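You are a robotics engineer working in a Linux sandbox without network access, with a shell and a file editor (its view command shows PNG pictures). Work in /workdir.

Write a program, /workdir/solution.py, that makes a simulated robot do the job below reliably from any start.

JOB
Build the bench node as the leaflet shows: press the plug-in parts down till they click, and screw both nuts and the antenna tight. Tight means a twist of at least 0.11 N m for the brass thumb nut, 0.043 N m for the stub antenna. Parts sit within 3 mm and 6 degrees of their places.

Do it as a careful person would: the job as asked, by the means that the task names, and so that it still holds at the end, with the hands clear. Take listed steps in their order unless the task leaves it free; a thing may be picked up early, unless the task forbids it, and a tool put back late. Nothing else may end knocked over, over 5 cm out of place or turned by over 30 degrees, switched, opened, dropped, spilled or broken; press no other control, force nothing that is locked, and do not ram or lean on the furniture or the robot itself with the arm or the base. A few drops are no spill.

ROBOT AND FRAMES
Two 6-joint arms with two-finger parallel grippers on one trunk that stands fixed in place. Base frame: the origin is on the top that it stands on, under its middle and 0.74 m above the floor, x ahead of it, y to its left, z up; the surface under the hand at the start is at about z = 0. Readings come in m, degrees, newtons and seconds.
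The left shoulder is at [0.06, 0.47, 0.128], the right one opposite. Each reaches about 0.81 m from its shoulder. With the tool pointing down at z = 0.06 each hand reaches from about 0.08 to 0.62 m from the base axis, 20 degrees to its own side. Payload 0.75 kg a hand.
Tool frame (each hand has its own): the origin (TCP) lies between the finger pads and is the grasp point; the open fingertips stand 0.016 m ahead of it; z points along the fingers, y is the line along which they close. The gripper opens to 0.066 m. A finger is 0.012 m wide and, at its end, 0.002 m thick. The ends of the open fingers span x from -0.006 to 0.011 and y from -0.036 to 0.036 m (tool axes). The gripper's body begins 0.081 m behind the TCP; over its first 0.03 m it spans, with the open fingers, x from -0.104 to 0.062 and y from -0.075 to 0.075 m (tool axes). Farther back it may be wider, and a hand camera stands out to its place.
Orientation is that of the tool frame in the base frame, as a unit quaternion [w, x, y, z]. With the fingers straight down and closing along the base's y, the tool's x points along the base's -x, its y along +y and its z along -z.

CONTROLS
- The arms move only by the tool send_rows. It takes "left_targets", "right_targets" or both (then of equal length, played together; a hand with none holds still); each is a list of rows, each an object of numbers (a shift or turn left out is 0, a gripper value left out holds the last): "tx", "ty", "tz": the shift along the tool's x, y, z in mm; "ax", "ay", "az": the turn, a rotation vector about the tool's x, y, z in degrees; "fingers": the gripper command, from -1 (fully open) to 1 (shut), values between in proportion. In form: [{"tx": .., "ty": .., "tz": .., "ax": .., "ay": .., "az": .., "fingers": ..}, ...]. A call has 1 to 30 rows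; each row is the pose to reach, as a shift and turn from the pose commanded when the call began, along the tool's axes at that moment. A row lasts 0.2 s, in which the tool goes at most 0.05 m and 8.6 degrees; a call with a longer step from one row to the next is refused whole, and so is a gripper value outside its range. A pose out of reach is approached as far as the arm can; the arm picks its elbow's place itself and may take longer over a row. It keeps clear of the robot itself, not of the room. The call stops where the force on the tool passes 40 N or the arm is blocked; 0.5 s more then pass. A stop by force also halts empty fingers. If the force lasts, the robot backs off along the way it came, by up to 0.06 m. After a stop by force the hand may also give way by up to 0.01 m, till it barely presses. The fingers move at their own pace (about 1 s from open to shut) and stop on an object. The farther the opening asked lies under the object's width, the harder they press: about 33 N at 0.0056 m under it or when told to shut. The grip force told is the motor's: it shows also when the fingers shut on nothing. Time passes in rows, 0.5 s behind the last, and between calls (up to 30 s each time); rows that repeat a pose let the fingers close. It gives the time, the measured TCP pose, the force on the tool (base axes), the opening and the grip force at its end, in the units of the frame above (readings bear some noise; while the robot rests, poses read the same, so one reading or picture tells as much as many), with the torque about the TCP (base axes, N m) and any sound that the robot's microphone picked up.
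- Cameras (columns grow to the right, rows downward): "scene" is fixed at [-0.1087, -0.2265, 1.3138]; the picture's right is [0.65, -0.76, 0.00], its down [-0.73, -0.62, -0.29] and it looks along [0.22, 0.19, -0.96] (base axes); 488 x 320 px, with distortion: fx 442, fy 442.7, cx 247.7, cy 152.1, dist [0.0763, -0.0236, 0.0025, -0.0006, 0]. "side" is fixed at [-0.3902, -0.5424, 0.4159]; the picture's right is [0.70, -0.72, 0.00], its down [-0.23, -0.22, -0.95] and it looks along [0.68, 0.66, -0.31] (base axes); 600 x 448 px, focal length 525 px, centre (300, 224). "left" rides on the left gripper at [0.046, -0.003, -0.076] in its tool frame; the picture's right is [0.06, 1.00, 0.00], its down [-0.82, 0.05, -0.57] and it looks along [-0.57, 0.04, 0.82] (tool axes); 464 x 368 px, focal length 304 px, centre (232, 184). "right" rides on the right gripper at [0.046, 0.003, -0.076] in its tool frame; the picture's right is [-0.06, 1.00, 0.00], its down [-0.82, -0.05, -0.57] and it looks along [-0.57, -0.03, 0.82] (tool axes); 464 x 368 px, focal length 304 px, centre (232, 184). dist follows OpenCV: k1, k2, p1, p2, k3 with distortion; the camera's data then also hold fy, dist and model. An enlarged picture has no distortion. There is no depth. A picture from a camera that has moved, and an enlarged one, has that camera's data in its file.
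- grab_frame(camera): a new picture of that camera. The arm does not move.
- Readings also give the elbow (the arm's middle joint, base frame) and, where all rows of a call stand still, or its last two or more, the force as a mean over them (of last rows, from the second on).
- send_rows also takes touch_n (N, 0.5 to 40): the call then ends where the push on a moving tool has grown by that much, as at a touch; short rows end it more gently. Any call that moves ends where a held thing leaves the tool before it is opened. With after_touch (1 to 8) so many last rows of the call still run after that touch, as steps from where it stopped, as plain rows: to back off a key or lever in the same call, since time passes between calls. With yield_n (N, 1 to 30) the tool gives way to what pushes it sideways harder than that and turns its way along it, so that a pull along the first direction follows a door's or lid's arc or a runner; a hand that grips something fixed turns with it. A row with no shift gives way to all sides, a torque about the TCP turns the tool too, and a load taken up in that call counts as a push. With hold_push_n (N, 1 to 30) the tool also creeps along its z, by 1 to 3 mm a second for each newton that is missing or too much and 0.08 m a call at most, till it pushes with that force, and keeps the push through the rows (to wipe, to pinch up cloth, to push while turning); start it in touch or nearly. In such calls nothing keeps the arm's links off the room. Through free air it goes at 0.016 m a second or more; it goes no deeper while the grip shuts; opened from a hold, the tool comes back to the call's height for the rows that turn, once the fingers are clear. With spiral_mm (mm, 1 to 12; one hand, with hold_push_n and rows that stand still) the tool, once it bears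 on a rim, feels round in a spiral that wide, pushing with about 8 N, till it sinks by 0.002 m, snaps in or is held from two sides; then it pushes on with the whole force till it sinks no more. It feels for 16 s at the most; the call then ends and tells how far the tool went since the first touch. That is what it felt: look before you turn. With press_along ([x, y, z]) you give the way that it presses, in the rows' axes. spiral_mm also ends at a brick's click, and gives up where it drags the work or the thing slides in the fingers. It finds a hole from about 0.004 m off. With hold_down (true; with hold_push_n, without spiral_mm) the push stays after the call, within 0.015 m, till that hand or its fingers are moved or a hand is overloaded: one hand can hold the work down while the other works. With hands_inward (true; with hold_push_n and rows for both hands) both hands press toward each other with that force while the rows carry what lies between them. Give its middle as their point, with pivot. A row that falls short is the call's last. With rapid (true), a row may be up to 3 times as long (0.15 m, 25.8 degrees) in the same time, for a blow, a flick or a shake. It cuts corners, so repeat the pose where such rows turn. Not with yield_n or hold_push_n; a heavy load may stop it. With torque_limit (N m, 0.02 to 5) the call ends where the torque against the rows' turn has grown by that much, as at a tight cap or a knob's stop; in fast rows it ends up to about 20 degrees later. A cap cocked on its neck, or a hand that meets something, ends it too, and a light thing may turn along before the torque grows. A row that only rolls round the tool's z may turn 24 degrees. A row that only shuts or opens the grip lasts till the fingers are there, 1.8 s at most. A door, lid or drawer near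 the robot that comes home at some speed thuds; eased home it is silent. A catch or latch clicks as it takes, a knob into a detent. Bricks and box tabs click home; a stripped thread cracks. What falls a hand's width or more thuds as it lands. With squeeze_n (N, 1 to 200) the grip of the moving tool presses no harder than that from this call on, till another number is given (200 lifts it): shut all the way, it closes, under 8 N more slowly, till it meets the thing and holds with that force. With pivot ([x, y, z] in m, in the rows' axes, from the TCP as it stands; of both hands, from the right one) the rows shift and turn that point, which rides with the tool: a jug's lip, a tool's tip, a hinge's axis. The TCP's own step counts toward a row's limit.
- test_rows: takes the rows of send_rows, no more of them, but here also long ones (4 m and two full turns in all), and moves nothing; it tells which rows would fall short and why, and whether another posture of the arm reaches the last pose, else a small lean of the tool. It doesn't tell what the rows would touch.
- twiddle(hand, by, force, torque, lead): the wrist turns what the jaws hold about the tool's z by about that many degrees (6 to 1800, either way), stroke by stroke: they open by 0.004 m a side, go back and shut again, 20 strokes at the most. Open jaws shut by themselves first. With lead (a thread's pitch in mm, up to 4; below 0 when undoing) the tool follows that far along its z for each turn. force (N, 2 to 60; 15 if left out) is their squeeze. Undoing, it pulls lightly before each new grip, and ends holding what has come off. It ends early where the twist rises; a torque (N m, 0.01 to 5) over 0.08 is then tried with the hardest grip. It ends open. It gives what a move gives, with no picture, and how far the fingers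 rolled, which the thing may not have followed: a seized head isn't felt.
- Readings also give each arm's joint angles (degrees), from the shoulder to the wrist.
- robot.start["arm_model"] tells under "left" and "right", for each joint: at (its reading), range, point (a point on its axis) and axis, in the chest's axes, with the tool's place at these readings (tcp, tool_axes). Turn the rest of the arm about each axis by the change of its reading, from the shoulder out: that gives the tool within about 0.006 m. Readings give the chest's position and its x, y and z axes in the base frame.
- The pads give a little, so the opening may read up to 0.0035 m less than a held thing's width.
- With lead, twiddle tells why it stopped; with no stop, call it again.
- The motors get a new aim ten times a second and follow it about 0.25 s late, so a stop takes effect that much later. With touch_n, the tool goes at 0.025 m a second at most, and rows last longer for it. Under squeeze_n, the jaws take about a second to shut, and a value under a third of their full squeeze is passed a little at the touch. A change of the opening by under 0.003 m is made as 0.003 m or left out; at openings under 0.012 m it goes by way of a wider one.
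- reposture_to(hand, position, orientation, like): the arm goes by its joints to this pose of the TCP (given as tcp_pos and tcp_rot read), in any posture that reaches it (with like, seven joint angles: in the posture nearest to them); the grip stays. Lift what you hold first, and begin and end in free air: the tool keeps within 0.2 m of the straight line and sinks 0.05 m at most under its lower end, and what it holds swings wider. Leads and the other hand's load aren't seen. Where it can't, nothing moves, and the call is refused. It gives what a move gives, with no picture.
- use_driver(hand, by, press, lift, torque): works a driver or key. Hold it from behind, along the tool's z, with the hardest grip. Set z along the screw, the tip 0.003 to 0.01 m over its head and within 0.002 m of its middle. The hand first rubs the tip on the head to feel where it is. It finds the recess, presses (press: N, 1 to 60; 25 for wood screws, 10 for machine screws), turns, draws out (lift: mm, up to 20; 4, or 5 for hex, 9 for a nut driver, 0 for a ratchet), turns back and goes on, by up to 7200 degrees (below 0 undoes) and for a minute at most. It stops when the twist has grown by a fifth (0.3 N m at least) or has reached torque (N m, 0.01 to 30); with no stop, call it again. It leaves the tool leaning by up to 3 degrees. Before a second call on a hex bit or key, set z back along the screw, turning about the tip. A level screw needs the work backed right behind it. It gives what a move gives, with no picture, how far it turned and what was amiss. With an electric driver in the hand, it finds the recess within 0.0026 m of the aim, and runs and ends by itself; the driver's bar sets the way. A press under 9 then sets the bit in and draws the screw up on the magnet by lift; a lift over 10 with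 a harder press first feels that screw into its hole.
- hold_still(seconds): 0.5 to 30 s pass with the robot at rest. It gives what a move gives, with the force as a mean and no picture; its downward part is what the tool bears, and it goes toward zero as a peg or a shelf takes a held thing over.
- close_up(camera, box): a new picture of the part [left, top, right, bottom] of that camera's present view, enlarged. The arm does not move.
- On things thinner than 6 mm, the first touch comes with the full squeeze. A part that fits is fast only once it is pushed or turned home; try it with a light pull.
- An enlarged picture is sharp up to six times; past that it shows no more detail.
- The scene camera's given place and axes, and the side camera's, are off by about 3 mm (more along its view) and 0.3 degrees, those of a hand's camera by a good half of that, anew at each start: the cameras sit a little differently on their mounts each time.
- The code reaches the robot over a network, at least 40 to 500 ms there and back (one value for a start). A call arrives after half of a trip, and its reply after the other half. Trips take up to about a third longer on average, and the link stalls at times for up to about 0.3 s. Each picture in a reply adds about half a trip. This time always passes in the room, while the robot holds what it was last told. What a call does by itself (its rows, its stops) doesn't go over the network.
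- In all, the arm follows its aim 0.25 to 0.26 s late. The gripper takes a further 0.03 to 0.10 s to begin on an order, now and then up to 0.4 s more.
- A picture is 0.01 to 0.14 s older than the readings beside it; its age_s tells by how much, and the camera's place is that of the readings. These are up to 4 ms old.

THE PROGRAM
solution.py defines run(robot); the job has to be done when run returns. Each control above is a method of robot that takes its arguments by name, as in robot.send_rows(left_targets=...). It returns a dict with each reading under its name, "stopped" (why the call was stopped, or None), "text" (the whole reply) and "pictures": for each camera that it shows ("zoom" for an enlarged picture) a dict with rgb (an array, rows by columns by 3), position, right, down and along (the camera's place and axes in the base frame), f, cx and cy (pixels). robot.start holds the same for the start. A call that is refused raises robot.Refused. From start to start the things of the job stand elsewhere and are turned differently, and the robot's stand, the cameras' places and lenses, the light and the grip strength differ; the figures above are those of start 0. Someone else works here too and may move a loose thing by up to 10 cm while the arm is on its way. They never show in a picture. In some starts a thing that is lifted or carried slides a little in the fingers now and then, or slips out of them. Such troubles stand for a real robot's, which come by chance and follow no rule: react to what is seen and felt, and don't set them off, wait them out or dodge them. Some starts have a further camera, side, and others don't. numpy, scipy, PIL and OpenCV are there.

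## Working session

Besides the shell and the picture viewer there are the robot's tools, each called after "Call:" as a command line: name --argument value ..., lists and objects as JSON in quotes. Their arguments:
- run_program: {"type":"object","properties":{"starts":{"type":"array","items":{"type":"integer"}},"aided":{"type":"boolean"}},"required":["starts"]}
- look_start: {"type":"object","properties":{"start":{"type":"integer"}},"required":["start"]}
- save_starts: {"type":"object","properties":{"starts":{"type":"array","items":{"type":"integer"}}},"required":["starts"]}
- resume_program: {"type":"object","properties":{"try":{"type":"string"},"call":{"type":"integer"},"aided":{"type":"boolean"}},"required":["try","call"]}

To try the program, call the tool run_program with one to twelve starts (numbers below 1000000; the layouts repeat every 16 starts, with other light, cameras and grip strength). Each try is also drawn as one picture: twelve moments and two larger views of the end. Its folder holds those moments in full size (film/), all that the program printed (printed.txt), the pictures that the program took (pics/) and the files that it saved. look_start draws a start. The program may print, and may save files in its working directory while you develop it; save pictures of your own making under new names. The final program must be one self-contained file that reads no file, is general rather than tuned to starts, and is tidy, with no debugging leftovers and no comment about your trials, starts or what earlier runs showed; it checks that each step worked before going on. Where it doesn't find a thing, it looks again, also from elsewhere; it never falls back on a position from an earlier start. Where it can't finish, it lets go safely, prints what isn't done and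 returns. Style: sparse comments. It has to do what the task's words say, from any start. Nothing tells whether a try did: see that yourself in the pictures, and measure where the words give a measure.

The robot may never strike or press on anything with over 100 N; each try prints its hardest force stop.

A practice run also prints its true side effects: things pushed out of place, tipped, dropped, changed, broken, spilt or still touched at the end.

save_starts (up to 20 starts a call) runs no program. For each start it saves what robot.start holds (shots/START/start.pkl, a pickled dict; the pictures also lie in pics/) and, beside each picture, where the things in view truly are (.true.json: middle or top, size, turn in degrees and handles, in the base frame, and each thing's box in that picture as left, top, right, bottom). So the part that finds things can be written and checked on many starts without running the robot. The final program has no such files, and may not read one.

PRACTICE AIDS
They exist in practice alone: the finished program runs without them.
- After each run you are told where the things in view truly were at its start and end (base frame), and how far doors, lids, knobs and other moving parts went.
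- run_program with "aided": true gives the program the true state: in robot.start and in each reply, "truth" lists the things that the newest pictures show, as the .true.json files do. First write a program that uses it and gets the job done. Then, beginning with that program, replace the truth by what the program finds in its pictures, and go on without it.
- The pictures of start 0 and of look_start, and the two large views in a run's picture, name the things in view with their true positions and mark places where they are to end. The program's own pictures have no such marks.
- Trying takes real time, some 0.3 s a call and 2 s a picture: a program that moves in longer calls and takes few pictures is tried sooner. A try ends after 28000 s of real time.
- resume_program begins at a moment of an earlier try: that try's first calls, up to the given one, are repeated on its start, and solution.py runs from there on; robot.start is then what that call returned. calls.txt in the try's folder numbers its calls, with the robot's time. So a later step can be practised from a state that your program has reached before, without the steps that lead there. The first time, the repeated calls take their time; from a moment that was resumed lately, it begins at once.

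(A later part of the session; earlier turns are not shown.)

```bash
cd /workdir; cat src/d_parts.py src/i_bench.py
```

```text
# ---------------------------------------------------------------- the hand and the parts

PAD = np.array([3.0, 0.0, 11.0])
AXLE = np.array([0.7, 0.0, 11.0])
TIPS = np.array([3.5, 0.0, 16.0])
WIDEST = 66.0


def finger_section(z):
    """The span of a finger along the tool's x and, from the opening outward, along its y."""
    back = max(16 - z, 0)
    return (-1.4 - 0.36 * back, 8.5 + 0.218 * back), (0.099 * back, min(1.5 + 0.372 * back, 26))


def finger_solids(width):
    wedge = [(x, y, z) for z in (16, -42) for x, y in itertools.product(*finger_section(z))]
    root = [(x, y, z) for x, z in ((-22, -42), (23, -42), (29, -52), (29, -64), (-27, -64)) for y in (5.5, 27)]
    return [Solid((np.array(points) + Y * width / 2) * [1, side, 1], "finger", weight=weight)
            for points, weight in ((wedge, 1), (root, 0)) for side in (1, -1)]


def finger_points(width):
    points = []
    for z in (16, 13, 9, 5, 0, -6, -13, -21, -30, -41, -53):
        xs, ys = finger_section(z)
        points += [(x, side * (y + width / 2), z) for x in np.linspace(*xs, 3 if z > -9 else 5)
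                   for y in ys for side in (1, -1)]
    return np.array(points)


def block_points(x0, x1, y, z0, z1):
    spans = [np.linspace(a, b, int((b - a) / 26) + 2) for a, b in ((x0, x1), (-y, y), (z0, z1))]
    return np.array(list(itertools.product(*spans)))


BODY = np.r_[block_points(-24, 24, 75, -96, -71), block_points(-104, -60, 25, -117, -92),
             block_points(-122, -97, 25, -140, -115), block_points(35, 58, 10, -95, -74),
             block_points(-36, 36, 36, -150, -150), block_points(-45, 45, 45, -230, -190)]


def spins(n):
    return [turn(Z * 360.0 * k / n) for k in range(n)]


class Kind:
    """A kind of thing: its shape, the ways it can lie, and the ways the fingers can take it.

    lies: turns from upright, each with what it costs to put the thing down so (None: never).
    pinches: a point for the pads' middle, the line along which they close, the width there and a cost."""

    def __init__(self, name, paint, solids, symmetry=None, lies=(), pinches=(), pad=PAD):
        self.name, self.paint, self.solids, self.pad = name, PAINT[paint], solids, pad
        self.symmetry = np.array(symmetry or [np.eye(4)])
        self.round = len(self.symmetry) > 12
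        points = corners(solids)
        self.hull = points[ConvexHull(points).vertices]
        self.middle = (points.min(0) + points.max(0)) / 2
        self.radius = norm(self.hull - self.middle, axis=1).max()
        self.lies = [(rot(vector), cost) for vector, cost in lies or [(0 * Z, 0)]]
        self.grips = [grip for pinch in pinches for grip in self.grips_at(*pinch)]

    def touches(self, points):
        return any(((points @ s.planes[:, :3].T + s.planes[:, 3]).max(1) < 0.4).any() for s in self.solids)

    def grips_at(self, point, axis, width, cost):
        fingers = [finger_points(min(width + play, WIDEST)) for play in (1.5, 7, 11, 15, 19, 23)]
        for side, lean, back in itertools.product((1, -1), np.arange(-180, 180, 7.5), (0, 2.5)):
            along = rot(axis * lean) @ np.roll(axis, 1)
            R = np.c_[np.cross(axis * side, along), axis * side, along]
            G = pose(R, point - R @ self.pad - back * along)
            free = next((n for n, points in enumerate(fingers) if self.touches(apply(G, points))), len(fingers))
            if free > 1:
                yield Grip(G, np.array(point, float), width, width + max(4 * free - 4, 7), cost + 0.15 * back)

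    def attitudes(self):
        """Each lie at each heading, without those that look alike."""
        found = []
        for (R, _), yaw in itertools.product(self.lies, range(0, 360, 12)):
            twins = rot(Z * yaw) @ R @ self.symmetry[:, :3, :3]
            if not found or np.tensordot(twins, np.array(found), ((1, 2), (1, 2))).max() < 2.965:
                found.append(twins[0])
        return found

    def resting(self, R, x, y, level=0.0):
        """The pose turned by R whose middle is over x, y and that stands on the given level."""
        p = np.array([x, y, 0.0]) - R @ self.middle
        return pose(R, (p[0], p[1], level - (self.hull @ R[2]).min()))


class Grip:
    """The tool's pose in the thing's frame, and how far the fingers may open there."""

    def __init__(self, G, point, width, widest, cost):
        self.G, self.point, self.width, self.widest, self.cost = G, point, width, min(widest, WIDEST), cost


THICK, BOSS, STUD = 1.6, 13.0, 43.4
CLICK = (8, 14, 20, 26, 31)
STUDS = ((-45, -22), (13, -22))
SIDES = [(Y * 90, 0.3), (Y * -90, 0.3), (X * 90, 0.4), (X * -90, 0.4), (X * 180, 0.3)]


def make_chassis():
    solids = [box(0, 0, 134.6, 78.8, 0, 2.1, "black", weight=0.3), box(0, 0, 135, 79.1, 2.1, 5.2, "metal", fillet=0.7),
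              box(0, 0, 117.7, 65.7, 5.2, 8.2, "metal", fillet=0.7, weight=0.5),
              box(-57.5, 0, 3, 65.9, 8.2, 30.1, "metal", fillet=0.7, weight=0.5),
              box(57.4, 0, 3, 65.9, 8.2, 14.1, "metal", fillet=0.7, weight=0.4), box(44.5, 0, 4.8, 51.7, 8.2, 13.1, "metal")]
    for x, y in STUDS:
        solids += [rod(x, v, 5, 8, BOSS, "metal") for v in (y, -y)]
        solids += [rod(x, y, 2.3, BOSS, 31.5, "metal"), lathe(x, y, [(2.5, 31.5), (2.5, STUD - 1.8), (1.5, STUD)], "metal"),
                   lathe(x, -y, [(2.2, BOSS), (2.2, 15.3), (0.9, 17.5)], "metal", weight=0.5)]
    return Kind("chassis", "metal", solids, pinches=[((-57.5, 0, 20), X, 3, 0), ((13, -22, 24), X, 4.6, 1.0)])


def make_computer():
    solids = [box(0, 0, 104, 58, -THICK, 0, "pcb"), box(-16, -2, 14, 14, 0, 1.6, "metal"),
              box(42.8, -18, 19.7, 15.6, 0, 13.3, "metal"), box(43.5, 1, 18.3, 13.7, 0, 15.4, "metal"),
              box(43.5, 19, 18.3, 13.7, 0, 15.4, "metal"), box(13.8, -0.4, 9.4, 9.4, 0, 1.3, "slate", weight=0.5),
              decal(rect(-16, 21, 37, 7), 0, "black", weight=0)]
    solids += [decal(circle(x, v, 3), 0, "hole") for x, y in STUDS for v in (y, -y)]
    solids += socket(-16, -2, 28.7, 20.6, 1.9, 0.8, 0, 4.6, "black") + socket(-16, 21, 37, 7, 1.9, 0.9, 0, 9, "black")
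    return Kind("computer board", "pcb", solids, lies=[(0 * Z, 1.0), (Y * 90, 3.0), (Y * 176, None)],
                pinches=[((3, 0, -2.5), Y, 58, 0), ((-16, -2, 5.7), X, 32.5, 0.8), ((-16, 21, 6), X, 40.8, 0.6)])


def make_controller():
    solids = [box(0, 0, 104, 58, -THICK, 0, "navy"), box(-16, 21, 36.1, 6, -18.8, -THICK, "black"),
              box(-45, 20, 7.8, 7.8, 0, 4.6, "brass"), rod(-45, 20, 2.1, 4.6, 12, "brass")]
    solids += [decal(circle(x, y, 3), 0, "hole") for x, y in STUDS]
    solids += socket(-15, 5, 26.5, 20.5, 2.25, 1, 0, 5, "grey") + socket(19, 13, 12.4, 20.4, 1.9, 1, 0, 5.1, "red")
    solids += socket(44, 13, 9.4, 20.5, 1.85, 1, 0, 7, "green") + socket(44, -15, 9.4, 15.4, 1.85, 1, 0, 7, "orange")
    return Kind("controller board", "navy", solids, lies=[(X * 21, 0), (0 * Z, None)],
                pinches=[((-15, 5, 5.7), Y, 25, 0), ((-15, 5, 5.7), X, 31, 0.3)])


def make_plug(name, paint, poles):
    length = 1.6 + 5 * poles

    def tongue(less):
        a, b = 4.45 - less, length / 2 - 0.9 - less
        return [(-a, -b), (a, -b), (a, b - 3), (a - 3, b), (-a, b)]

    solids = [box(0, 0, 12, length, 7.4, 22, paint, fillet=0.5),
              Solid(layer(tongue(0.85), 0) + layer(tongue(0), 1.2) + layer(tongue(0), 7.4), paint)]
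    for y in (np.arange(poles) - (poles - 1) / 2) * 4.95:
        solids += [box(6.01, y, 0.02, 3.35, 9.4, 15.3, "hole"), decal(circle(0, y, 1.7, 8), 22, "grey", weight=0.4)]
    return Kind(name, paint, solids, lies=[(0 * Z, 0)] + SIDES,
                pinches=[((0, 0, 15), Y, length, 0), ((0, 0, 15), X, 12, 0), ((0, 0, 11), Z, 22, 0.3)])


def make_fan():
    solids = [box(0, 0, 36, 36, 5.5, 19, "black", fillet=0.3), box(0, 0, 26, 20, 0, 5.5, "black"),
              decal(circle(0, 0, 6.2), 19.02, "white", weight=0.5),
              decal([(17.4, 17.4), (9.9, 17.4), (17.4, 9.9)], 19, "white"),
              decal(circle(0, 0, 14.65, 16), 18.99, "finger", weight=0.5)]
    return Kind("fan", "black", solids, lies=[(0 * Z, 0)] + SIDES,
                pinches=[((0, 0, 13), Y, 36, 0), ((0, 0, 13), X, 36, 0), ((0, 0, 9.5), Z, 19, 0.3)])


def make_radio():
    solids = [box(0, 0, 16, 24, 5.2, 17.3, "red", fillet=0.6), box(0, -3.3, 13, 14.5, 17.3, 19, "metal"),
              box(0, 0, 11.8, 19.8, 0, 5.2, "black")]
    return Kind("radio", "red", solids, lies=[(0 * Z, 0)] + SIDES,
                pinches=[((0, 0, 12.5), Y, 24, 0), ((0, 0, 12.5), X, 16, 0), ((0, 0, 9.5), Z, 19, 0.3)])


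def make_cooler():
    solids = [box(0, 0, 28, 20, 0, 4, "metal")] + [box((i - 3.5) * 3.8, 0, 1.4, 20, 4, 16, "metal") for i in range(8)]
    return Kind("cooler", "metal", solids, spins(2), [(0 * Z, 0), (Y * 90, 0.4), (X * 90, 0.3), (X * 180, 0.3)],
                [((0, 0, 10), Y, 20, 0), ((0, 0, 10), X, 28, 0), ((0, 0, 8), Z, 16, 0.3)])


def make_spacer():
    solids = [rod(0, 0, 6, 0, 20, "white")] + [decal(circle(0, 0, 2.65), z, "hole") for z in (-0.02, 20)]
    return Kind("spacer", "white", solids, spins(18) + [shift(z=20) @ turn(X * 180) @ S for S in spins(18)],
                [(0 * Z, 0), (Y * 90, 1.5)], [((0, 0, 10), Y, 12, 0), ((0, 0, 10), Z, 20, 0.5)])


def make_nut():
    solids = [rod(0, 0, 10, 7.3, 15, "brass"), rod(0, 0, 5.3, 0, 7.3, "brass")]
    solids += [decal(circle(0, 0, 2.65), z, "black") for z in (-0.02, 15)]
    return Kind("nut", "brass", solids, spins(18), [(0 * Z, 0), (Y * 90, 1.5), (X * 180, 0.3), (Y * 57, None)],
                [((0, 0, 10), Y, 20, 0), ((0, 0, 7.5), Z, 15, 0.5)], AXLE)


def make_antenna():
    solids = [rod(0, 0, 6, 0, 7.9, "brass"), lathe(0, 0, [(6, 7.9), (4.75, 46.1), (3.2, 49)], "black")]
    return Kind("antenna", "black", solids, spins(18), [(0 * Z, 0.5), (Y * 91.5, 1.0)],
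                [((0, 0, 27), Y, 10.8, 0)], AXLE)


CHASSIS, COMPUTER, CONTROLLER, COOLER = make_chassis(), make_computer(), make_controller(), make_cooler()
ORANGE, GREEN = make_plug("three-pole plug", "orange", 3), make_plug("four-pole plug", "green", 4)
FAN, RADIO, SPACER, NUT, ANTENNA = make_fan(), make_radio(), make_spacer(), make_nut(), make_antenna()
REST = Kind("board rest", "slate", [box(0, 0, 102, 48, 0, 4, "slate")]
            + [box(x, 0, 8, 48, 4, 22, "slate") for x in (-44, 44)], spins(2))
PEG_XS = (-78, -39, 0, 39, 78)
PEGS = Kind("peg block", "slate", [box(0, 0, 192, 40, 0, 8, "slate")]
            + [rod(x, 0, 2, 8, 16, "metal", weight=0.3) for x in PEG_XS], spins(2))


class Step:
    """A part's seat on a base and the pushes or the twist that make it fast.

    depth: from the rim to the seat. give: how far it sinks in without force, as far as that is tried.
    foot: where it first meets the rim. top: where fingertips may press on it.
    drop: how far over the seat it may be let go. home: how far over the seat it may be seen in the end."""

    def __init__(self, kind, base, place, depth, give, forces=CLICK, twist=0.0, foot=(0, 0, 0), top=None, drop=0.0, home=1.3):
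        self.kind, self.base, self.seat, self.depth, self.give = kind, base, shift(*place), depth, give
        self.forces, self.twist, self.foot, self.drop, self.home = forces, twist, np.array(foot, float), drop, home
        self.top = top or (0, 0, kind.hull[:, 2].max())


LOWER, UPPER = BOSS + THICK, BOSS + 2 * THICK + 20
BOARDS, REST_TOP = (COMPUTER, CONTROLLER), 22.0
BETWEEN = (-16, -22, 0)
STEPS = [Step(COMPUTER, CHASSIS, (0, 0, LOWER), STUD - BOSS, 4, (7,), 0, BETWEEN, (-16, -2, 1.6), drop=2.5, home=1.6),
         Step(COOLER, COMPUTER, (-16, -2, 1.6), 3, 1.6),
         *[Step(SPACER, CHASSIS, (x, y, LOWER), STUD - LOWER, 4, (), drop=7, home=9) for x, y in STUDS],
         Step(CONTROLLER, CHASSIS, (0, 0, UPPER), STUD - UPPER + THICK, 4, (10, 20, 28), 0, BETWEEN, (-16, 23, 0), home=3.2),
         *[Step(NUT, CHASSIS, (x, y, UPPER), STUD - UPPER, 1.9, (), 0.11, home=2) for x, y in STUDS],
         Step(ORANGE, CONTROLLER, (44, -15, 0), 7, 1.8),
         Step(GREEN, CONTROLLER, (44, 13, 0), 7, 1.8),
         Step(RADIO, CONTROLLER, (19, 13, 0), 5, 2.2),
         Step(FAN, CONTROLLER, (-15, 5, 0), 5, 2.2),
         Step(ANTENNA, CONTROLLER, (-45, 20, 4.6), 7.4, 4.1, (), 0.043, home=2.5)]


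# ---------------------------------------------------------------- the bench

CELLS = np.array([(x, y, 0.0) for x in range(-70, 481, 25) for y in range(-570, 456, 25)])
WORK_AREA = (CELLS[:, 0] > 25) & (CELLS[:, 1] > -475) & (CELLS[:, 1] < 345)


def outlooks(arm, relief):
    """Poses high over the bench, and which of its cells each of them shows well."""
    view = View(arm.camera, arm.eye, arm.bench, finger_solids(WIDEST))
    free = cv2.erode(view.free(), np.ones((35, 35)), borderValue=0) > 0
    found = [viewpoints(arm, relief, np.array([x, y * SIDE[arm.side], 0.0]), np.array([360.0]))
             for x in (140, 260, 380) for y in (-60, 80, 220, 360)]
    poses = np.concatenate([poses[unit(sights)[:, 2] < -0.9] for poses, sights in found])

    def shown(T):
        u, v = np.clip(view.project(apply(inv(T), CELLS)), 0, view.size - 1).astype(int).T
        rays = CELLS - (T @ arm.eye)[:3, 3]
        return free[v, u] & (norm(rays, axis=1) < np.minimum(-1.27 * rays[:, 2], 470))

    return poses, np.array([shown(T) for T in poses])


class Bench:
    """What is known of the things, and the moving and looking that keeps it true."""

    def __init__(self, robot):
        self.arms = [Arm(robot, "right"), Arm(robot, "left")]
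        self.ground, self.working, self.looks = np.maximum(FIXTURES, 60), None, 0
        self.things = [Thing(kind) for kind in (COMPUTER, REST, CONTROLLER, CHASSIS, PEGS, REST, RADIO, GREEN, ORANGE,
                                                NUT, NUT, FAN, COOLER, ANTENNA, SPACER, SPACER)]
        self.chassis = self.the(CHASSIS)
        self.chassis.seated = True

    def the(self, kind):
        return next(thing for thing in self.things if thing.kind is kind)

    def standing(self, *but):
        but = [*but, *(arm.load for arm in self.arms)]
        return [thing for thing in self.things if thing.T is not None and thing not in but
                and not (self.chassis if thing.seated else thing).missing]

    def relief(self, *but):
        lost = any(thing.missing for thing in self.things)
        return Relief(np.maximum(self.ground, 60 * lost), self.standing(*but))

    def aboard(self):
        """The chassis and what is fitted to it or lies on it."""
        loose = [] if self.chassis.T is None else self.standing()
        return [thing for thing in self.things if thing.seated
                or thing in loose and (np.abs(apply(inv(self.chassis.T), thing.middle)[:2]) < (66, 38)).all()]

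    def node(self, *but):
        """What is aboard, as one kind."""
        but = [*but, *(arm.load for arm in self.arms)]
        return Kind("node", "metal", moved(solids_of(t for t in self.aboard() if t not in but), inv(self.chassis.T)))

    def round_about(self, thing):
        """Solids that may hide parts of the thing."""
        return solids_of(t for t in self.standing(thing) if norm(t.middle - thing.middle) < t.kind.radius + thing.kind.radius + 15)

    def place(self, thing, T):
        """Set a thing's pose; the node moves as one."""
        for other in self.aboard() if thing is self.chassis else ():
            if other is not thing:
                other.T = T @ np.linalg.inv(thing.T) @ other.T
        thing.T = T

    def park(self, arm):
        home = pose(rot(Z * -20 * SIDE[arm.side]) @ DOWN, (300, 440 * SIDE[arm.side], 200))
        arm.follow(route(arm, self.relief(), home, WIDEST), None if arm.load else WIDEST)

    def travel(self, arm, T):
        if self.working is not arm:
            self.park(self.arms[self.arms[0] is arm])
            self.working = arm
        arm.follow(route(arm, self.relief(), T, arm.width if arm.load else WIDEST), None if arm.load else WIDEST)

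    def sweep(self, wanted):
        """Views from above, each of the most that is wanted and still unseen."""
        relief, wanted = self.relief(), wanted * (Relief.at(FIXTURES, CELLS) == 0)
        choices = [(arm, *outlooks(arm, relief)) for arm in self.arms if not arm.load]
        for _ in range(12):
            gains = [shown @ wanted * ((1 if arm is self.working else 0.6) - np.abs(arm.joints(poses) - arm.q).max(1) / 1000)
                     for arm, poses, shown in choices]
            a = np.argmax([gain.max() for gain in gains])
            (arm, poses, shown), n = choices[a], gains[a].argmax()
            if shown[n] @ wanted < 1.5:
                return
            self.travel(arm, poses[n])
            note("sweep", arm.side, shown[n] @ wanted, wanted.sum())  #D
            wanted = wanted * ~shown[n]
            yield arm.panorama()

    def spot_board(self, level):
        """Find the computer board roughly, before the arms are calibrated."""
        best = Fit(np.eye(4))
        for view in self.sweep(WORK_AREA * (0.3 + np.exp(-(norm(CELLS - CENTRE, axis=1) / 200) ** 2))):
            best = max([best, *sightings([view], COMPUTER, [], 2, True)], key=lambda f: f.score)
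            show(view, COMPUTER, best, "spot")  #D
            if best.score > 0.9:
                break
        if best.support < 0.5:
            raise Trouble("the computer board is nowhere in sight")
        return COMPUTER.resting(rot(Z * heading(best.T[:3, 0])), *apply(best.T, COMPUTER.middle)[:2], level)

    def calibrate(self, level):
        """Learn the joints' offsets and the cameras' places from looks at the computer board; tells whether they agree."""
        board, seen, centre, misfit = self.the(COMPUTER), [], shift(*COMPUTER.middle), np.inf
        board.T = self.spot_board(level)
        for arm in self.arms:
            visited, eyed = [], False
            poses, sights = viewpoints(arm, self.relief(), board.middle, np.array([230, 330, 440]))
            q = arm.joints(poses)
            for n in range(10 if len(poses) else 0):
                novelty = np.min([norm((q - v) * (1.5, 2, 1.5, 1, 1.3, 0.5), axis=1) for v in visited], 0) if n else 0
                self.travel(arm, poses[(novelty - 0.15 * np.abs(q - arm.q).max(1) - 80 * unit(sights)[:, 2]).argmax()])
                visited.append(arm.q)
                eyed = eyed or calibrate_eye(arm, 0.84 - 0.06 * n)
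                count = sum(s[0] is arm for s in seen)
                view = arm.look(board.hull(), 45 if count < 2 else 14)
                found = search(view, COMPUTER, [board.T @ turn(Z * a) for a in ((-8, 0, 8) if count < 2 else (0,))],
                               50 if count < 2 else 15, ASKEW)
                found = refine([view], COMPUTER, found.T, 1.5, ASKEW)
                show(view, COMPUTER, found, "cal")  #D
                if eyed and found.support > 0.55:
                    seen.append((arm, arm.q, inv(view.T) @ found.T @ centre, found.spread))
                    middle, misfit = adjust_offsets(self.arms, seen, board.T @ centre)
                    board.T = middle @ inv(centre)
                    if count == 5:
                        break
                    poses, sights = viewpoints(arm, self.relief(), board.middle, np.array([230, 330, 440]))
                    q = arm.joints(poses)
        return len(seen) > 8 and misfit < 13

    def survey(self):
        """Find all things, and take whatever else lies on the bench for an obstacle."""
        board = self.the(COMPUTER)
        if board.T[2, 3] > REST_TOP:
            self.the(REST).T = REST.resting(board.T[:3, :3], *apply(board.T, -5 * X)[:2])
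        views = list(self.sweep(1.0 * WORK_AREA))
        for thing in self.things:
            if thing.T is None:
                found = sightings(views, thing.kind, self.standing(), askew=thing.kind is CONTROLLER)[:1]
                thing.T = found[0].T if found and found[0].score > 0.7 else None
                note("found", thing.kind.name, *(found and (found[0].score, thing.T is None or thing.middle)))  #D
        self.ground = np.maximum(FIXTURES, clutter(views, self.standing()))
        show_ground(self)  #D

    def inspect(self, thing, kind, known, place, enough):
        """Look close up at a place, each time from another side; tells whether the thing is there."""
        self.looks += 1
        relief, bearing = self.relief(), rot(Z * 137 * self.looks) @ rot(X * 20) @ -Z
        choices = [best_viewpoint(arm, relief, place, 170 + 1.5 * kind.radius, bearing) for arm in self.arms if not arm.load]
        _, arm, T = min(choices, key=lambda choice: choice[0] + 2 * (choice[1] is not self.working))
        if T is None:
            return False
        self.travel(arm, T)
        view = arm.look(place[None], 1.2 * kind.radius + 20)
        found = recognise(view, kind, place, 16, known, thing is not self.chassis)
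        show(view, kind, found, "inspect", (), thing.T)  #D
        if found.score > enough - thing.leeway and found.support > 0.58 - thing.leeway / 4:
            self.place(thing, found.T)
            thing.sure, thing.missing = True, False
        return thing.sure

    def find(self, thing):
        """Look for a thing where it was, then round there, then all over the bench."""
        whole = thing is self.chassis and thing.T is not None
        kind = self.node() if whole else thing.kind
        known = self.standing(*self.aboard() if whole else [thing])
        last = CENTRE if thing.T is None else apply(thing.T, kind.middle)
        if thing.T is not None and any(self.inspect(thing, kind, known, last, enough) for enough in (1.15, 1.05)):
            return
        thing.missing = True
        for radius, enough in ((150, 1.1), (1000, 1.0), (1000, 0.8)):
            views = list(self.sweep(1.0 * (norm((CELLS - last)[:, :2], axis=1) < radius)))
            for found in sightings(views, kind, known, askew=thing is not self.chassis, plain=2.5 - enough)[:3]:
                note("sighted", kind.name, found.score, apply(found.T, kind.middle))  #D
                if found.score > 0.5 - thing.leeway and self.inspect(thing, kind, known, apply(found.T, kind.middle), enough):
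                    return
        thing.leeway = min(thing.leeway + 0.2, 0.4)
        raise Trouble("the " + thing.kind.name + " is nowhere in sight")

    def check(self, arm, thing, doubt):
        """Correct a loose thing's pose from a new picture; tells whether that shows it there."""
        view, others = arm.look(thing.hull(), doubt + 3), self.round_about(thing)
        found = locate(view, thing.kind, thing.T, doubt, ON_BENCH, others, thing.T)
        if found.support < 0.7:
            other = locate(view, thing.kind, found.T, 3, (6, 6, 4, 4, 4, 8), others, thing.T)
            found = other if other.support > found.support + 0.06 else found
        if found.support > 0.6 and found.length > 15:
            self.place(thing, found.T)
        return found.support > 0.6

    def check_node(self, arm, doubt, but=None):
        """The same for the node as a whole, which stands level on the bench."""
        T, node = self.chassis.T, self.node(but)
        view = arm.look(np.r_[self.chassis.hull(), but.hull()] if but else self.chassis.hull(), doubt + 3)
        prior, loose = pose(rot(Z * heading(T[:3, 0])), (*T[:2, 3], 0)), (0.8, 0.3, 0.3)
        if but and but.kind is CONTROLLER:
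            # Only the chassis' rim shows, and that tells nothing of its height.
            prior, loose = T, (0.03, 0.03, 0.03)
        found = locate(view, node, T, doubt, (doubt, doubt, *loose, doubt / 2), but.solids() if but else (), prior)
        if found.support > 0.58 and found.length > 60:
            self.place(self.chassis, found.T)
        return found.support > 0.58 and found.length > 60

    def check_hold(self, arm):
        """Correct where the load sits in the fingers, which let it slide along the pads and turn between them."""
        kind, tool = arm.load.kind, arm.pose
        view = arm.look(apply(tool @ arm.hold, kind.hull), 6)
        view.blockers = view.blockers[:4]

        def tried(slide, doubt):
            return refine([view], kind, tool @ slide @ arm.hold, doubt, (doubt, 0.3, doubt * 0.6, 0.7, 2 * doubt, 0.7), axes=tool)

        found = tried(np.eye(4), 1.2)
        if found.support < 0.72:
            other = max((tried(shift(*PAD + (x, 0, z)) @ turn(Y * a) @ shift(*-PAD), 2.2)
                         for a in (0, -9, 9) for z in (0, 4) for x in (0, -4, 4)), key=lambda f: f.support)
            found = other if other.support > found.support + 0.11 else found
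        show(view, kind, found, "hold", (), tool @ arm.hold, tool)  #D
        if found.support > 0.5:
            arm.hold = inv(tool) @ found.T
        arm.load.T = tool @ arm.hold
        return found.support > 0.5
```

```bash
cd /workdir; cat src/f_arm.py src/g_plan.py
```

```text
# ---------------------------------------------------------------- arms

STIFFNESS = np.radians([130.0, 280.0, 230.0, 40.0, 100.0, 12.0])
CENTRE = np.array([280.0, 0.0, 60.0])
SHOULDER, WRIST = np.eye(6)[[1, 5]]


class Trouble(Exception):
    """A move or a check went wrong; the step is taken up again."""


class NoGrip(Trouble):
    """The fingers can't work on a thing where it lies."""

    def __init__(self, thing):
        super().__init__("the " + thing.kind.name + " is out of the fingers' reach")
        self.thing = thing


class Resisted(Trouble):
    """A turn met the twist at which it was to end."""


class Friction:
    """How far the joints trail their aims, learnt by a Kalman filter.

    Its state: the error of the commanded pose as it is reckoned, each joint's sag and each joint's dead band."""

    def __init__(self, side):
        self.side, self.state = side, np.r_[np.zeros(12), np.ones(6)]
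        self.spread = np.diag(np.r_[np.zeros(6), 0.05, 0.3, 0.15, 0.1, 0.1, 0.05, 0.4, 0.2, [0.4] * 4] ** 2)
        self.doubt(4, 0.5)

    def doubt(self, mm, degrees):
        self.spread[:6], self.spread[:, :6] = 0, 0
        self.spread[:6, :6] = np.diag(np.repeat([mm, degrees], 3) ** 2)

    def model(self, q):
        reach = norm((chain(self.side, q)[1][4] - shoulder(self.side))[:2])
        return (np.array([0, -0.0018 * reach, -0.25, 0, 0, 0]),
                np.array([0.09, 0.35 + 0.0016 * reach, 0.22, 0.12, 0.1, 0.1]))

    def lead(self, q, way):
        sag, band = self.model(q)
        return sag + self.state[6:12] + way * band * np.clip(self.state[12:], 0.3, 2.5)

    def learn(self, q, way, trailed, distance):
        """Take in a move that ended in free air. Returns the correction of the commanded pose."""
        drift = np.array([0.3, 1, 1, 0.7, 0.7, 0.3]) * (0.02 + 0.004 * distance)
        self.spread[6:12, 6:12] += np.diag(drift ** 2)
        H = np.c_[-np.linalg.pinv(jacobian(self.side, q, CENTRE)), np.eye(6), np.diag(way * self.model(q)[1])][way != 0]
        noise = np.diag(np.array([0.07, 0.13, 0.13, 0.11, 0.13, 0.11])[way != 0] ** 2) * (1 + min(distance, 20) / 10)
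        gain = self.spread @ H.T @ np.linalg.inv(H @ self.spread @ H.T + noise)
        self.state += gain @ np.clip(trailed - self.lead(q, way), -1.5, 1.5)[way != 0]
        self.spread -= gain @ H @ self.spread
        error, self.state[:6] = self.state[:6].copy(), 0
        return pose(rot(error[3:]), CENTRE + error[:3]) @ shift(*-CENTRE)


class Arm:
    """One arm and its camera. Poses are true ones: the joints' readings corrected by their offsets."""

    def __init__(self, robot, side):
        self.robot, self.side = robot, side
        self.offsets, self.lean, self.friction, self.clicks = np.zeros(6), np.zeros(3), Friction(side), 0
        self.owed = np.zeros(6)
        self.read(robot.start)
        self.sent = chain(side, self.q)[0]
        self.camera = robot.start["pictures"][side]
        u, _, vt = np.linalg.svd(np.c_[self.camera["right"], self.camera["down"], self.camera["along"]])
        self.eye = inv(self.sent) @ pose(u @ vt, np.array(self.camera["position"]) * 1000)
        self.bench, self.load, self.hold = bluest(self.camera["rgb"]), None, None

    def read(self, reply):
        """The joint readings are coarse; the tool's reading refines them."""
        w, x, y, z = reply[self.side + "_tcp_rot"]
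        told = pose(Rotation.from_quat([x, y, z, w]).as_matrix(), np.array(reply[self.side + "_tcp_pos"]) * 1000)
        q = np.delete(reply[self.side + "_joint angles"], 2) * np.where(JOINT_AXES[:, 1], 1, -SIDE[self.side])
        T, weight = chain(self.side, q)[0], np.repeat([1 / 0.12, 1 / 0.05], 3)
        J = jacobian(self.side, q, T[:3, 3]) * weight[:, None]
        miss = np.r_[told[:3, 3] - T[:3, 3], rotvec(told @ inv(T))] * weight
        self.q = q + np.linalg.solve(J.T @ J + np.eye(6) / 0.03 ** 2, J.T @ miss)
        self.width = reply[self.side + "_grip_width"] * 1000
        self.force = np.array(reply.get(self.side + "_mean force", reply[self.side + "_force"]))  #D
        self.clicks += "snap" in reply.get("text", "")
        self.reply = reply

    def pose_at(self, q):
        return chain(self.side, q + self.offsets)[0]

    @property
    def pose(self):
        return self.pose_at(self.q)

    @property
    def aim(self):
        return solve_joints(self.side, self.sent)

    @property
    def grip(self):
        return Grip(inv(self.hold), None, self.width + 1, WIDEST, 0.0)

    def joints(self, T):
        return solve_joints(self.side, T) - self.offsets

    def room(self, T):
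        return joint_room(self.side, self.joints(T)).min(-1)

    def send(self, aims, opening=None, turn_rate=7.8, **options):
        """Play joint aims as rows."""
        poses = []
        for aim in aims:
            last, T = poses[-1] if poses else self.sent, chain(self.side, aim)[0]
            n = int(np.ceil(max(np.array(gap(last, T)) / (44, turn_rate)) + 1e-6))
            poses += [blend(last, T, (i + 1) / n) for i in range(n)]
        for first in range(0, len(poses), 30):
            rows = [inv(self.sent) @ T for T in poses[first:first + 30]]
            rows = [dict(zip(("tx", "ty", "tz", "ax", "ay", "az"), map(float, np.r_[D[:3, 3], rotvec(D)]))) for D in rows]
            if opening is not None:
                rows = [dict(row, fingers=float(np.clip(1 - 2 * opening / WIDEST, -1, 1))) for row in rows]
            self.read(self.robot.send_rows(**{self.side + "_targets": rows}, **options))
            self.sent, stop = poses[first:first + 30][-1], self.reply["stopped"]
            if stop or "out of reach" in self.reply["text"]:
                self.sent = chain(self.side, self.q)[0]
                self.friction.doubt(4, 0.5)
                raise (Resisted if "torque grew" in (stop or "") else Trouble)(stop or "a pose was out of reach")

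    def follow(self, path, opening=None, free=True, wiggle=0.0):
        """Go along joint postures, leading each joint by as much as its friction holds it back.

        A wiggle of the last joint at the end brings the others closer to their aims.
        A joint that stuck in free air is led farther the next time."""
        start = q = self.q
        aim, way, aims = self.aim, np.zeros(6), []
        before = path[-2] if len(path) > 1 else q
        ease = (0.55, 0.85) if np.abs(path[-1] - before).max() > 0.6 else ()
        for goal in [*path[:-1], *(before + share * (path[-1] - before) for share in ease), path[-1]]:
            going = np.abs(goal - q) > 0.035
            way = np.where(going, np.sign(goal - q), way)
            slack = q + self.friction.lead(q, 0.6 * way)
            if not aims and (slack[1] - aim[1]) * way[1] > 0.3:
                aims.append(np.where((slack - aim) * way > 0, slack, aim))
            q = np.where(going, goal, q)
            extra = self.owed * (self.owed * way > 0)
            aim = np.where(way != 0, q + self.friction.lead(q, way) + extra, aim)
            aims.append(aim)
        if wiggle:
            aims[-1:] = [aim + WRIST * wiggle * share for share in (1, -1, 0.5, 0)]
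            way[5] = 0
        self.send(aims + aims[-1:], opening)
        stuck = free & (way != 0) & ((self.q - start) * way < 0.35 * (q - start) * way) & ((q - start) * way > 0)
        self.owed = np.clip(stuck * (extra + 0.6 * (q - self.q)), -0.6, 0.6)
        if free and way.any():
            self.sent = self.friction.learn(self.q, way, aim - self.q, np.abs(self.q - start).max()) @ self.sent
        trace(self, start, path[-1], way)  #D

    def line(self, T, stride=12.0):
        here = self.pose
        n = int(np.ceil(max(np.array(gap(here, T)) / (stride, 6.0)) + 1e-6))
        return self.joints(np.array([blend(here, T, (i + 1) / n) for i in range(n)]))

    def move(self, T, stride=12.0, opening=None, free=True):
        self.follow(self.line(T, stride), opening, free)

    def miss(self, T, point=PAD):
        return apply(T, point) - apply(self.pose, point)

    def lever(self, point):
        """How a point on the tool moves for one degree of each joint."""
        return jacobian(self.side, self.q + self.offsets, apply(self.pose, point))[:3]

    def poise(self, T, point, within, tries=10):
        """Hover just over T, where a dip of the shoulder alone brings the point to its place.

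        The joints stick and slip, so only the first three correct, and only as far as is needed."""
        for n in range(tries):
            J, miss = self.lever(point), self.miss(T, point)
            height, aside = -miss[2], miss - J[:, 1] * miss[2] / J[2, 1]
            askew = gap(self.pose, self.pose_at(self.joints(T) + SHOULDER * height / J[2, 1]))[1]
            note("   poise", n, aside[:2], height, askew)  #D
            if askew > 0.7 + 0.05 * n or norm(aside) > 3.5:
                self.follow([self.joints(T) + SHOULDER * 3.5 / J[2, 1]], wiggle=1.5)
            elif 0.6 < height < 5 and norm(aside) < within * (1 + 0.1 * n):
                return
            else:
                step = np.linalg.solve(J[:, :3], aside)
                step *= norm(J[:2, :3], axis=0) * np.abs(step) > 0.55 * within
                then = height + J[2, 2] * step[2]
                step[1] = 0 if 1.3 < then < 4.7 else (3.2 - then) / J[2, 1]
                self.follow([self.q + np.r_[step, 0, 0, 0]], wiggle=1.5)

    def dip(self, depth, point=PAD, free=False):
        """Lower a point on the tool by the shoulder alone."""
        step, n = SHOULDER * -depth / self.lever(point)[2, 1], int(abs(depth) / 2) + 1
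        self.follow([self.q + step * (i + 1) / n for i in range(n)], free=free, wiggle=0.9)

    def settle(self, T, point):
        """Dip or rise till a point on the tool is level with its place at T."""
        for _ in range(4):
            low = self.miss(T, point)[2]
            if not -0.7 < low < 1.3:
                self.dip(np.clip(-low - 0.2, -4, 4), point, free=low > 0)

    def roll(self, by, rows, **options):
        """Turn the last joint alone; tells whether a twist ended the turn."""
        try:
            self.send([self.aim + WRIST * by * (i + 1) / rows for i in range(rows)], None, 23.9, **options)
        except Resisted:
            return True
        return False

    def fingers(self, opening):
        self.send([self.aim], opening)

    def let_go(self, play):
        self.load.T, self.load = self.pose @ self.hold, None
        self.fingers(min(self.width + 2 + 2 * play, WIDEST))

    def push(self, force, point, rows=4):
        """Press down at a point on the tool with the joints' springs, so that no force goes sideways."""
        give = np.degrees(self.lever(point)[2]) / 1000 * -force / STIFFNESS
        start, goal = self.aim, self.q + self.friction.lead(self.q, 0.5 * np.sign(give) * SHOULDER) + give
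        self.send([start + (goal - start) * min((i + 1) / rows, 1) for i in range(rows + 2)])

    def snap(self, box):
        """A picture of a part of the camera's view, with the joints' readings and the opening that go with it."""
        return self.robot.close_up(camera=self.side, box=[float(v) for v in box])["pictures"]["zoom"], self.q, self.width

    def view(self, picture, q, width):
        tool = self.pose_at(q)
        load = moved(self.load.kind.solids, self.hold) if self.load else []
        view = View(picture, tool @ self.eye, self.bench, moved(finger_solids(width) + load, tool))
        self.bench = view.bench
        return view

    def box_round(self, points, margin):
        """The part of the camera's view that shows the points and a margin round them."""
        seen = apply(inv(self.pose @ self.eye), points)
        depth, size = np.maximum(seen[:, 2:], 20), np.array(self.camera["rgb"].shape[1::-1])
        at = seen[:, :2] / depth * self.camera["f"] + (self.camera["cx"], self.camera["cy"])
        low, high = (np.clip(f(at + sign * margin * self.camera["f"] / depth, axis=0), 0, size)
                     for f, sign in ((np.min, -1), (np.max, 1)))
        span = size * np.clip(((high - low) / size).max(), 0.17, 1)
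        corner = np.clip((low + high - span) / 2, 0, size - span)
        return np.r_[corner, corner + span]

    def look(self, points, margin):
        return self.view(*self.snap(self.box_round(points, margin)))

    def panorama(self):
        """The camera's whole view at twice the size."""
        w, h = np.array(self.camera["rgb"].shape[1::-1]) / 2
        tiles = [[self.snap((x, y, x + w, y + h))[0] for x in (0, w)] for y in (0, h)]
        rgb = stitch([[tile["rgb"] for tile in row] for row in tiles])
        self.bench = bluest(rgb)
        return self.view(dict(tiles[0][0], rgb=rgb), self.q, self.width)


# ---------------------------------------------------------------- planning

GRID, GRID_SIZE = np.array([-150.0, -750.0]), (900, 1500)
BACK, LIFT, PLAY, NUDGE = 45.0, 40.0, 3.5, 50.0


class Thing:
    """sure: seen close up since it was last disturbed. seated: on the node. fast: home for good.

    leeway: by how much a poorer match will do, after searches that found nothing."""

    def __init__(self, kind, T=None):
        self.kind, self.T, self.origin, self.leeway = kind, T, T, 0.0
        self.sure = self.missing = self.seated = self.fast = False

    @property
    def middle(self):
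        return apply(self.T, self.kind.middle)

    def solids(self):
        return moved(self.kind.solids, self.T)

    def hull(self):
        return apply(self.T, self.kind.hull)


def paint_on(grid, points, value):
    polygon = cv2.convexHull(np.round((points[:, :2] - GRID)[:, ::-1] * 16).astype(np.int32))
    cv2.fillConvexPoly(grid, polygon, float(value), cv2.LINE_8, 4)


def fixtures():
    """Heights of what stands round the work: the robot's pole and arm bases, the leaflets and the bins."""
    x, y = np.ogrid[:GRID_SIZE[0], :GRID_SIZE[1]]
    x, y = x + GRID[0], y + GRID[1]
    heights = np.clip((x - 488) * 1.9, 0, 270) + 0 * y
    heights = np.maximum(heights, np.where((x > 488) & (y > 60), 85, 0))
    heights = np.maximum(heights, np.where(y < -470, np.clip((x - 440) * 1.9, 0, 270), 0))
    for middle, radius, height in (((0, 0), 52, 50), ((0, 0), 40, 110), ((-25, 0), 45, 600), ((60, 470), 110, 12),
                                   ((60, -470), 110, 12), ((60, 470), 75, 400), ((60, -470), 75, 400)):
        heights = np.maximum(heights, np.where(np.hypot(x - middle[0], y - middle[1]) < radius, height, 0))
    return heights.astype(np.float32)


FIXTURES = fixtures()


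class Relief:
    """Heights over the bench on a 1 mm grid, widened a little for the fingers and more for the rest of the hand."""

    def __init__(self, ground, things):
        heights = np.zeros(GRID_SIZE, np.float32)
        for solid in sorted((s for thing in things for s in thing.solids()), key=lambda s: s.corners[:, 2].max()):
            paint_on(heights, solid.corners, solid.corners[:, 2].max())
        self.heights = np.maximum(heights, ground)
        self.near = cv2.dilate(np.maximum(heights, FIXTURES), cv2.getStructuringElement(cv2.MORPH_CROSS, (3, 3)))
        self.far = cv2.dilate(self.heights, np.ones((25, 25)))

    @staticmethod
    def at(grid, points):
        cell = np.clip(np.round(points[..., :2] - GRID).astype(np.int32), 0, np.array(GRID_SIZE) - 1)
        return grid[cell[..., 0], cell[..., 1]]

    def over(self, grid, poses, points):
        """The least height of the points over the grid, for each pose."""
        P = (points @ poses[..., :3, :3].swapaxes(-1, -2) + poses[..., None, :3, 3]).astype(np.float32)
        return (P[..., 2] - self.at(grid, P)).min(-1)

    def clearance(self, poses, width, load=()):
        points = np.concatenate([BODY, finger_points(width)[::3], np.reshape(load, (-1, 3))])
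        return self.over(self.far, poses, points)


def lean_of(poses):
    return np.degrees(np.arccos(np.clip(-poses[..., 2, 2], -1, 1)))


def grip_costs(arm, relief, kind, grips, poses, rise=LIFT, care=1.0, play=PLAY, slack=0.0):
    """For each pose of a thing and each grip: what taking or leaving it there costs, and the tool's pose for that.

    slack eases the margins, for a grip that has already been taken."""
    G = np.array([grip.G for grip in grips])
    tools = np.asarray(poses)[:, None, None] @ kind.symmetry[None, None] @ G[None, :, None]
    costs = np.full(tools.shape[:3], np.inf)
    n, g, s = np.nonzero((tools[..., 2, 2] < -np.cos(np.radians(61 + 4 * slack))) & (np.abs(tools[..., 2, 1]) < 0.45))
    T = tools[n, g, s]
    q = arm.joints(T)
    room = np.min([joint_room(arm.side, v) for v in (q, arm.joints(T @ shift(z=-BACK)), arm.joints(shift(z=rise) @ T))], 0)
    cost = (np.array([grip.cost for grip in grips])[g] + care * (lean_of(T) / 45) ** 2
            + (1 + care) * np.maximum(1.8 - q[:, 2] / 30, 0) ** 2
            + 0.3 * np.square(np.maximum(1 - room / (5, 10, 15, 20, 20, 30), 0)).sum(1) + 0.1 * (q[:, 3] / 90) ** 2)
    widths = np.array([grip.width for grip in grips])[g]
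    for width in set(widths):
        k = np.flatnonzero((widths == width) & (room.min(1) > 1 - slack / 2))
        fingers = np.r_[finger_points(min(width + 2 * play, WIDEST)), finger_points(width)[:36]]
        for part in np.array_split(k, len(k) // 1500 + 1):
            body = relief.over(relief.far, T[part], BODY)
            tips = relief.over(relief.near, T[part], fingers)
            extra = 0.03 * np.maximum(15 - body, 0) + 0.15 * np.maximum(2.5 - tips, 0)
            costs[n[part], g[part], s[part]] = np.where((tips > 0.9 - slack) & (body > 5 - slack), cost[part] + extra, np.inf)
    return costs, tools


def route(arm, relief, goal, width):
    """Joint postures that take the hand and its load over everything to the goal."""
    load = apply(arm.hold, arm.load.kind.hull) if arm.load else ()
    ends, hub, best = [arm.pose, goal], np.array([270.0, 240.0 * SIDE[arm.side], 0.0]), (-np.inf, None)
    for level, pull in ((0, 0), (70, 0), (100, 0), (130, 0), (100, 40), (130, 40), (130, 90), (180, 90), (180, 160)):
        ways = [shift(*(unit((hub - T[:3, 3]) * (1, 1, 0)) * pull + Z * max(level - T[2, 3], 0))) @ T for T in ends]
        stops = [arm.q, *arm.joints(np.array(ways)), arm.joints(goal)]
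        if level and arm.room(np.array(ways)).min() < 0:
            continue
        legs = []
        for a, b in zip(stops, stops[1:]):
            n = int(np.ceil(max(np.abs(b - a) / (4.5, 4.5, 5.5, 7, 7, 7.2)) - 0.02))
            legs.append([a + (b - a) * (i + 1) / n for i in range(n)])
        poses = np.array([arm.pose_at(q) for q in [stops[1]] + legs[1]])
        clear = relief.clearance(poses, width, load).min()
        if clear > best[0] + 1:
            best = clear, sum(legs, [])
        if clear > 14:
            break
    if best[0] < 0:
        raise Trouble("no clear way for the " + arm.side + " arm")
    return best[1] or [arm.q]


ATTITUDES = np.array([turn(Z * yaw) @ pose(DOWN) @ turn(Y * pitch) @ turn(X * side) for yaw in range(0, 360, 20)
                      for pitch in (-30, -15, 0, 12, 24, 36, 50) for side in (-30, -15, 0, 15, 30)])


def viewpoints(arm, relief, point, distances, spot=(0, -0.2)):
    """Clear poses from which the camera has the point at that spot of its picture, with the lines of sight."""
    poses = np.repeat(ATTITUDES, len(distances), 0)
    rays = poses[:, :3, :3] @ arm.eye[:3, :3] @ unit(np.r_[spot, 1.0])
    sights = rays * np.tile(distances, len(ATTITUDES))[:, None]
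    poses[:, :3, 3] = point - sights - poses[:, :3, :3] @ arm.eye[:3, 3]
    good = np.flatnonzero((arm.room(poses) > 3) & (rays[:, 2] < -0.5))
    good = good[relief.clearance(poses[good], WIDEST) > 25]
    return poses[good], sights[good]


def best_viewpoint(arm, relief, point, distance, bearing):
    poses, sights = viewpoints(arm, relief, point, distance * np.array([0.8, 1, 1.3, 1.7]))
    if not len(poses):
        return np.inf, arm, None
    cost = (np.degrees(np.arccos(np.clip(unit(sights) @ unit(bearing), -1, 1))) / 12 + np.abs(poses[:, 2, 1])
            + 3 * np.abs(np.log(norm(sights, axis=1) / distance)) + np.abs(arm.joints(poses) - arm.q).max(1) / 80)
    return cost.min(), arm, poses[cost.argmin()]


def free_spots(relief, anchors, radius):
    """Near each anchor, the place with the most bare bench round it."""
    room = cv2.distanceTransform((relief.heights[::5, ::5] < 0.5).astype(np.uint8), cv2.DIST_L2, 5) * 5
    places = np.stack(np.indices(room.shape), -1) * 5.0 + GRID
    merit = np.where(room > radius + 10, np.minimum(room, radius + 55), -np.inf)
    return [places[np.unravel_index((merit - 0.35 * norm(places - a, axis=-1)).argmax(), room.shape)] for a in anchors]


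def stages(relief, kind):
    """Poses in which a thing may be put down to be taken anew, with their costs."""
    anchors = [(240, 0), (310, 0), (270, -120), (270, 120), (300, -260), (300, 260)]
    found = []
    for x, y in {tuple(spot) for spot in free_spots(relief, np.array(anchors), kind.radius)}:
        for R, cost in kind.lies:
            for yaw in (0,) if kind.round and abs(R[2, 2]) > 0.99 else range(0, 360, 30):
                if cost is not None:
                    found.append((kind.resting(rot(Z * yaw) @ R, x, y), cost))
    return np.array([T for T, _ in found]), np.array([cost for _, cost in found])


def site_costs(arms, poses):
    """How awkward the work on the node is, for each pose of the chassis: the tool has to stand upright over it."""
    places = np.array([(x, y, z) for x, y in STUDS + ((-45, 20), (44, -15), (44, 13)) for z in (45, 115)])
    tools = np.tile(pose(DOWN), (len(poses), len(places), 1, 1))
    tools[..., :3, 3] = places @ poses[:, :3, :3].swapaxes(1, 2) + poses[:, None, :3, 3]
    costs = []
    for arm in arms:
        q = arm.joints(tools)
        room = joint_room(arm.side, q)[..., :5]
        cost = np.square(np.maximum(1 - room / (9, 10, 15, 20, 20), 0)).sum(-1) + np.maximum(2.2 - q[..., 2] / 30, 0) ** 2
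        costs.append(np.where(room.min(-1) > 1.5, cost, np.inf).reshape(len(poses), -1, 2).max(2))
    return np.min(costs, 0).mean(1)


def sites(arms, relief, chassis):
    """Free places for the chassis, the best first, and their costs."""
    room = cv2.distanceTransform((relief.heights < 0.5).astype(np.uint8), cv2.DIST_L2, 5)
    poses = np.array([shift(x, y) @ spin for spin in spins(24) for x in range(110, 421, 15) for y in range(-360, 361, 15)])
    footprint = np.array([(x, y, 0) for x in np.linspace(-68, 68, 11) for y in np.linspace(-40, 40, 7)])
    spare = relief.over(-room, poses, footprint)
    poses, spare = poses[spare > 10], spare[spare > 10]
    turned = np.abs(wrap(np.degrees(np.arctan2(poses[:, 1, 0], poses[:, 0, 0])) - heading(chassis.T[:3, 0])))
    costs = (site_costs(arms, poses) + np.maximum(1 - spare / 35, 0) + turned / 200
             + norm(poses[:, :2, 3] - chassis.T[:2, 3], axis=1) / 300)
    best = np.argsort(costs)[:300]
    return poses[best], costs[best]


def plan_carry(arms, relief, thing, direct, shunned):
    """The arm, the grip and the tool's pose that begin the cheapest way to the goal, and the stage it ends at, if any.

    direct holds the cost of reaching the goal for each arm and grip; shunned, the grips that came to nothing."""
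    kind, hop = thing.kind, 1.2

    def table(arm, poses):
        costs, tools = grip_costs(arm, relief, kind, kind.grips, poses)
        for failed in (tool for other, tool in shunned if other is arm):
            alike = np.einsum("...ij,ij", tools[..., :3, :3], failed[:3, :3]) > 2.9
            costs[alike] += 2.0 * (norm(tools[alike][:, :3, 3] - failed[:3, 3], axis=1) < 25)
        return costs, tools

    start = [table(arm, [thing.T]) for arm in arms]
    take, leave = np.array([costs[0].min(1) for costs, _ in start]), direct
    if (take + leave).min() > hop + 0.5:
        poses, extra = stages(relief, kind)
        stage = np.stack([np.concatenate([table(arm, part)[0].min(2) for part in np.array_split(poses, 8)]) for arm in arms], 1)
        extra = extra + hop + norm(poses[:, :2, 3] - thing.T[:2, 3], axis=1) / 1000
        for _ in range(4):
            onward = stage + ((stage + leave).min((1, 2)) + extra)[:, None, None]
            leave = np.minimum(direct, onward.min(0))
    if not np.isfinite((take + leave).min()):
        raise NoGrip(thing)
    a, g = np.unravel_index((take + leave).argmin(), take.shape)
    tool = start[a][1][0, g, start[a][0][0, g].argmin()]
    note("plan", kind.name, arms[a].side, "final", direct[a, g] <= leave[a, g], "cost", take[a, g], leave[a, g], "lean", lean_of(tool), "w", kind.grips[g].width)  #D
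    return arms[a], kind.grips[g], tool, None if direct[a, g] <= leave[a, g] else poses[onward[:, a, g].argmin()]


def plan_nudge(arms, with_it, without, thing):
    """The arm, the tool's first pose and the direction of a push with the shut fingertips toward free room."""
    hull, middle, tips = thing.hull(), thing.middle, finger_points(2)
    room = cv2.distanceTransform((without.heights < hull[:, 2].min() + 3).astype(np.uint8), cv2.DIST_L2, 5)
    best = np.inf, None
    for way, behind in itertools.product((spin[:3, 0] for spin in spins(18)), (4, 8, 14)):
        spare = Relief.at(room, middle + way * np.linspace(10, NUDGE, 5)[:, None]) - thing.kind.radius
        tools = ATTITUDES.copy()
        tools[:, :3, 3] = middle + way * (((hull - middle) @ way).min() - behind) - tools[:, :3, :3] @ TIPS
        tools[:, 2, 3] += hull[:, 2].min() + np.clip(0.4 * np.ptp(hull[:, 2]), 3, 4.5) - middle[2]
        stops = np.array([tools @ shift(z=-BACK), tools, shift(*way * NUDGE) @ tools])
        clear = (with_it.over(with_it.near, tools, tips) > 1) & (with_it.over(with_it.far, stops, BODY).min(0) > 5)
        clear &= without.over(without.near, np.array([shift(*way * k * NUDGE / 5) @ tools for k in range(6)]), tips[:36]).min(0) > 1
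        cost = ((lean_of(tools) / 45) ** 2 + behind / 20 + norm(middle + way * NUDGE - CENTRE) / 60
                - min(spare.min(), 0) / 8 - min(spare[-1], 25) / 20)
        for arm in arms:
            costs = np.where(clear & (arm.room(stops).min(0) > 1), cost, np.inf)
            if costs.min() < best[0]:
                best = costs.min(), (arm, tools[costs.argmin()], way)
    if not best[1]:
        raise Trouble("no finger gets at the " + thing.kind.name)
    return best[1]
```

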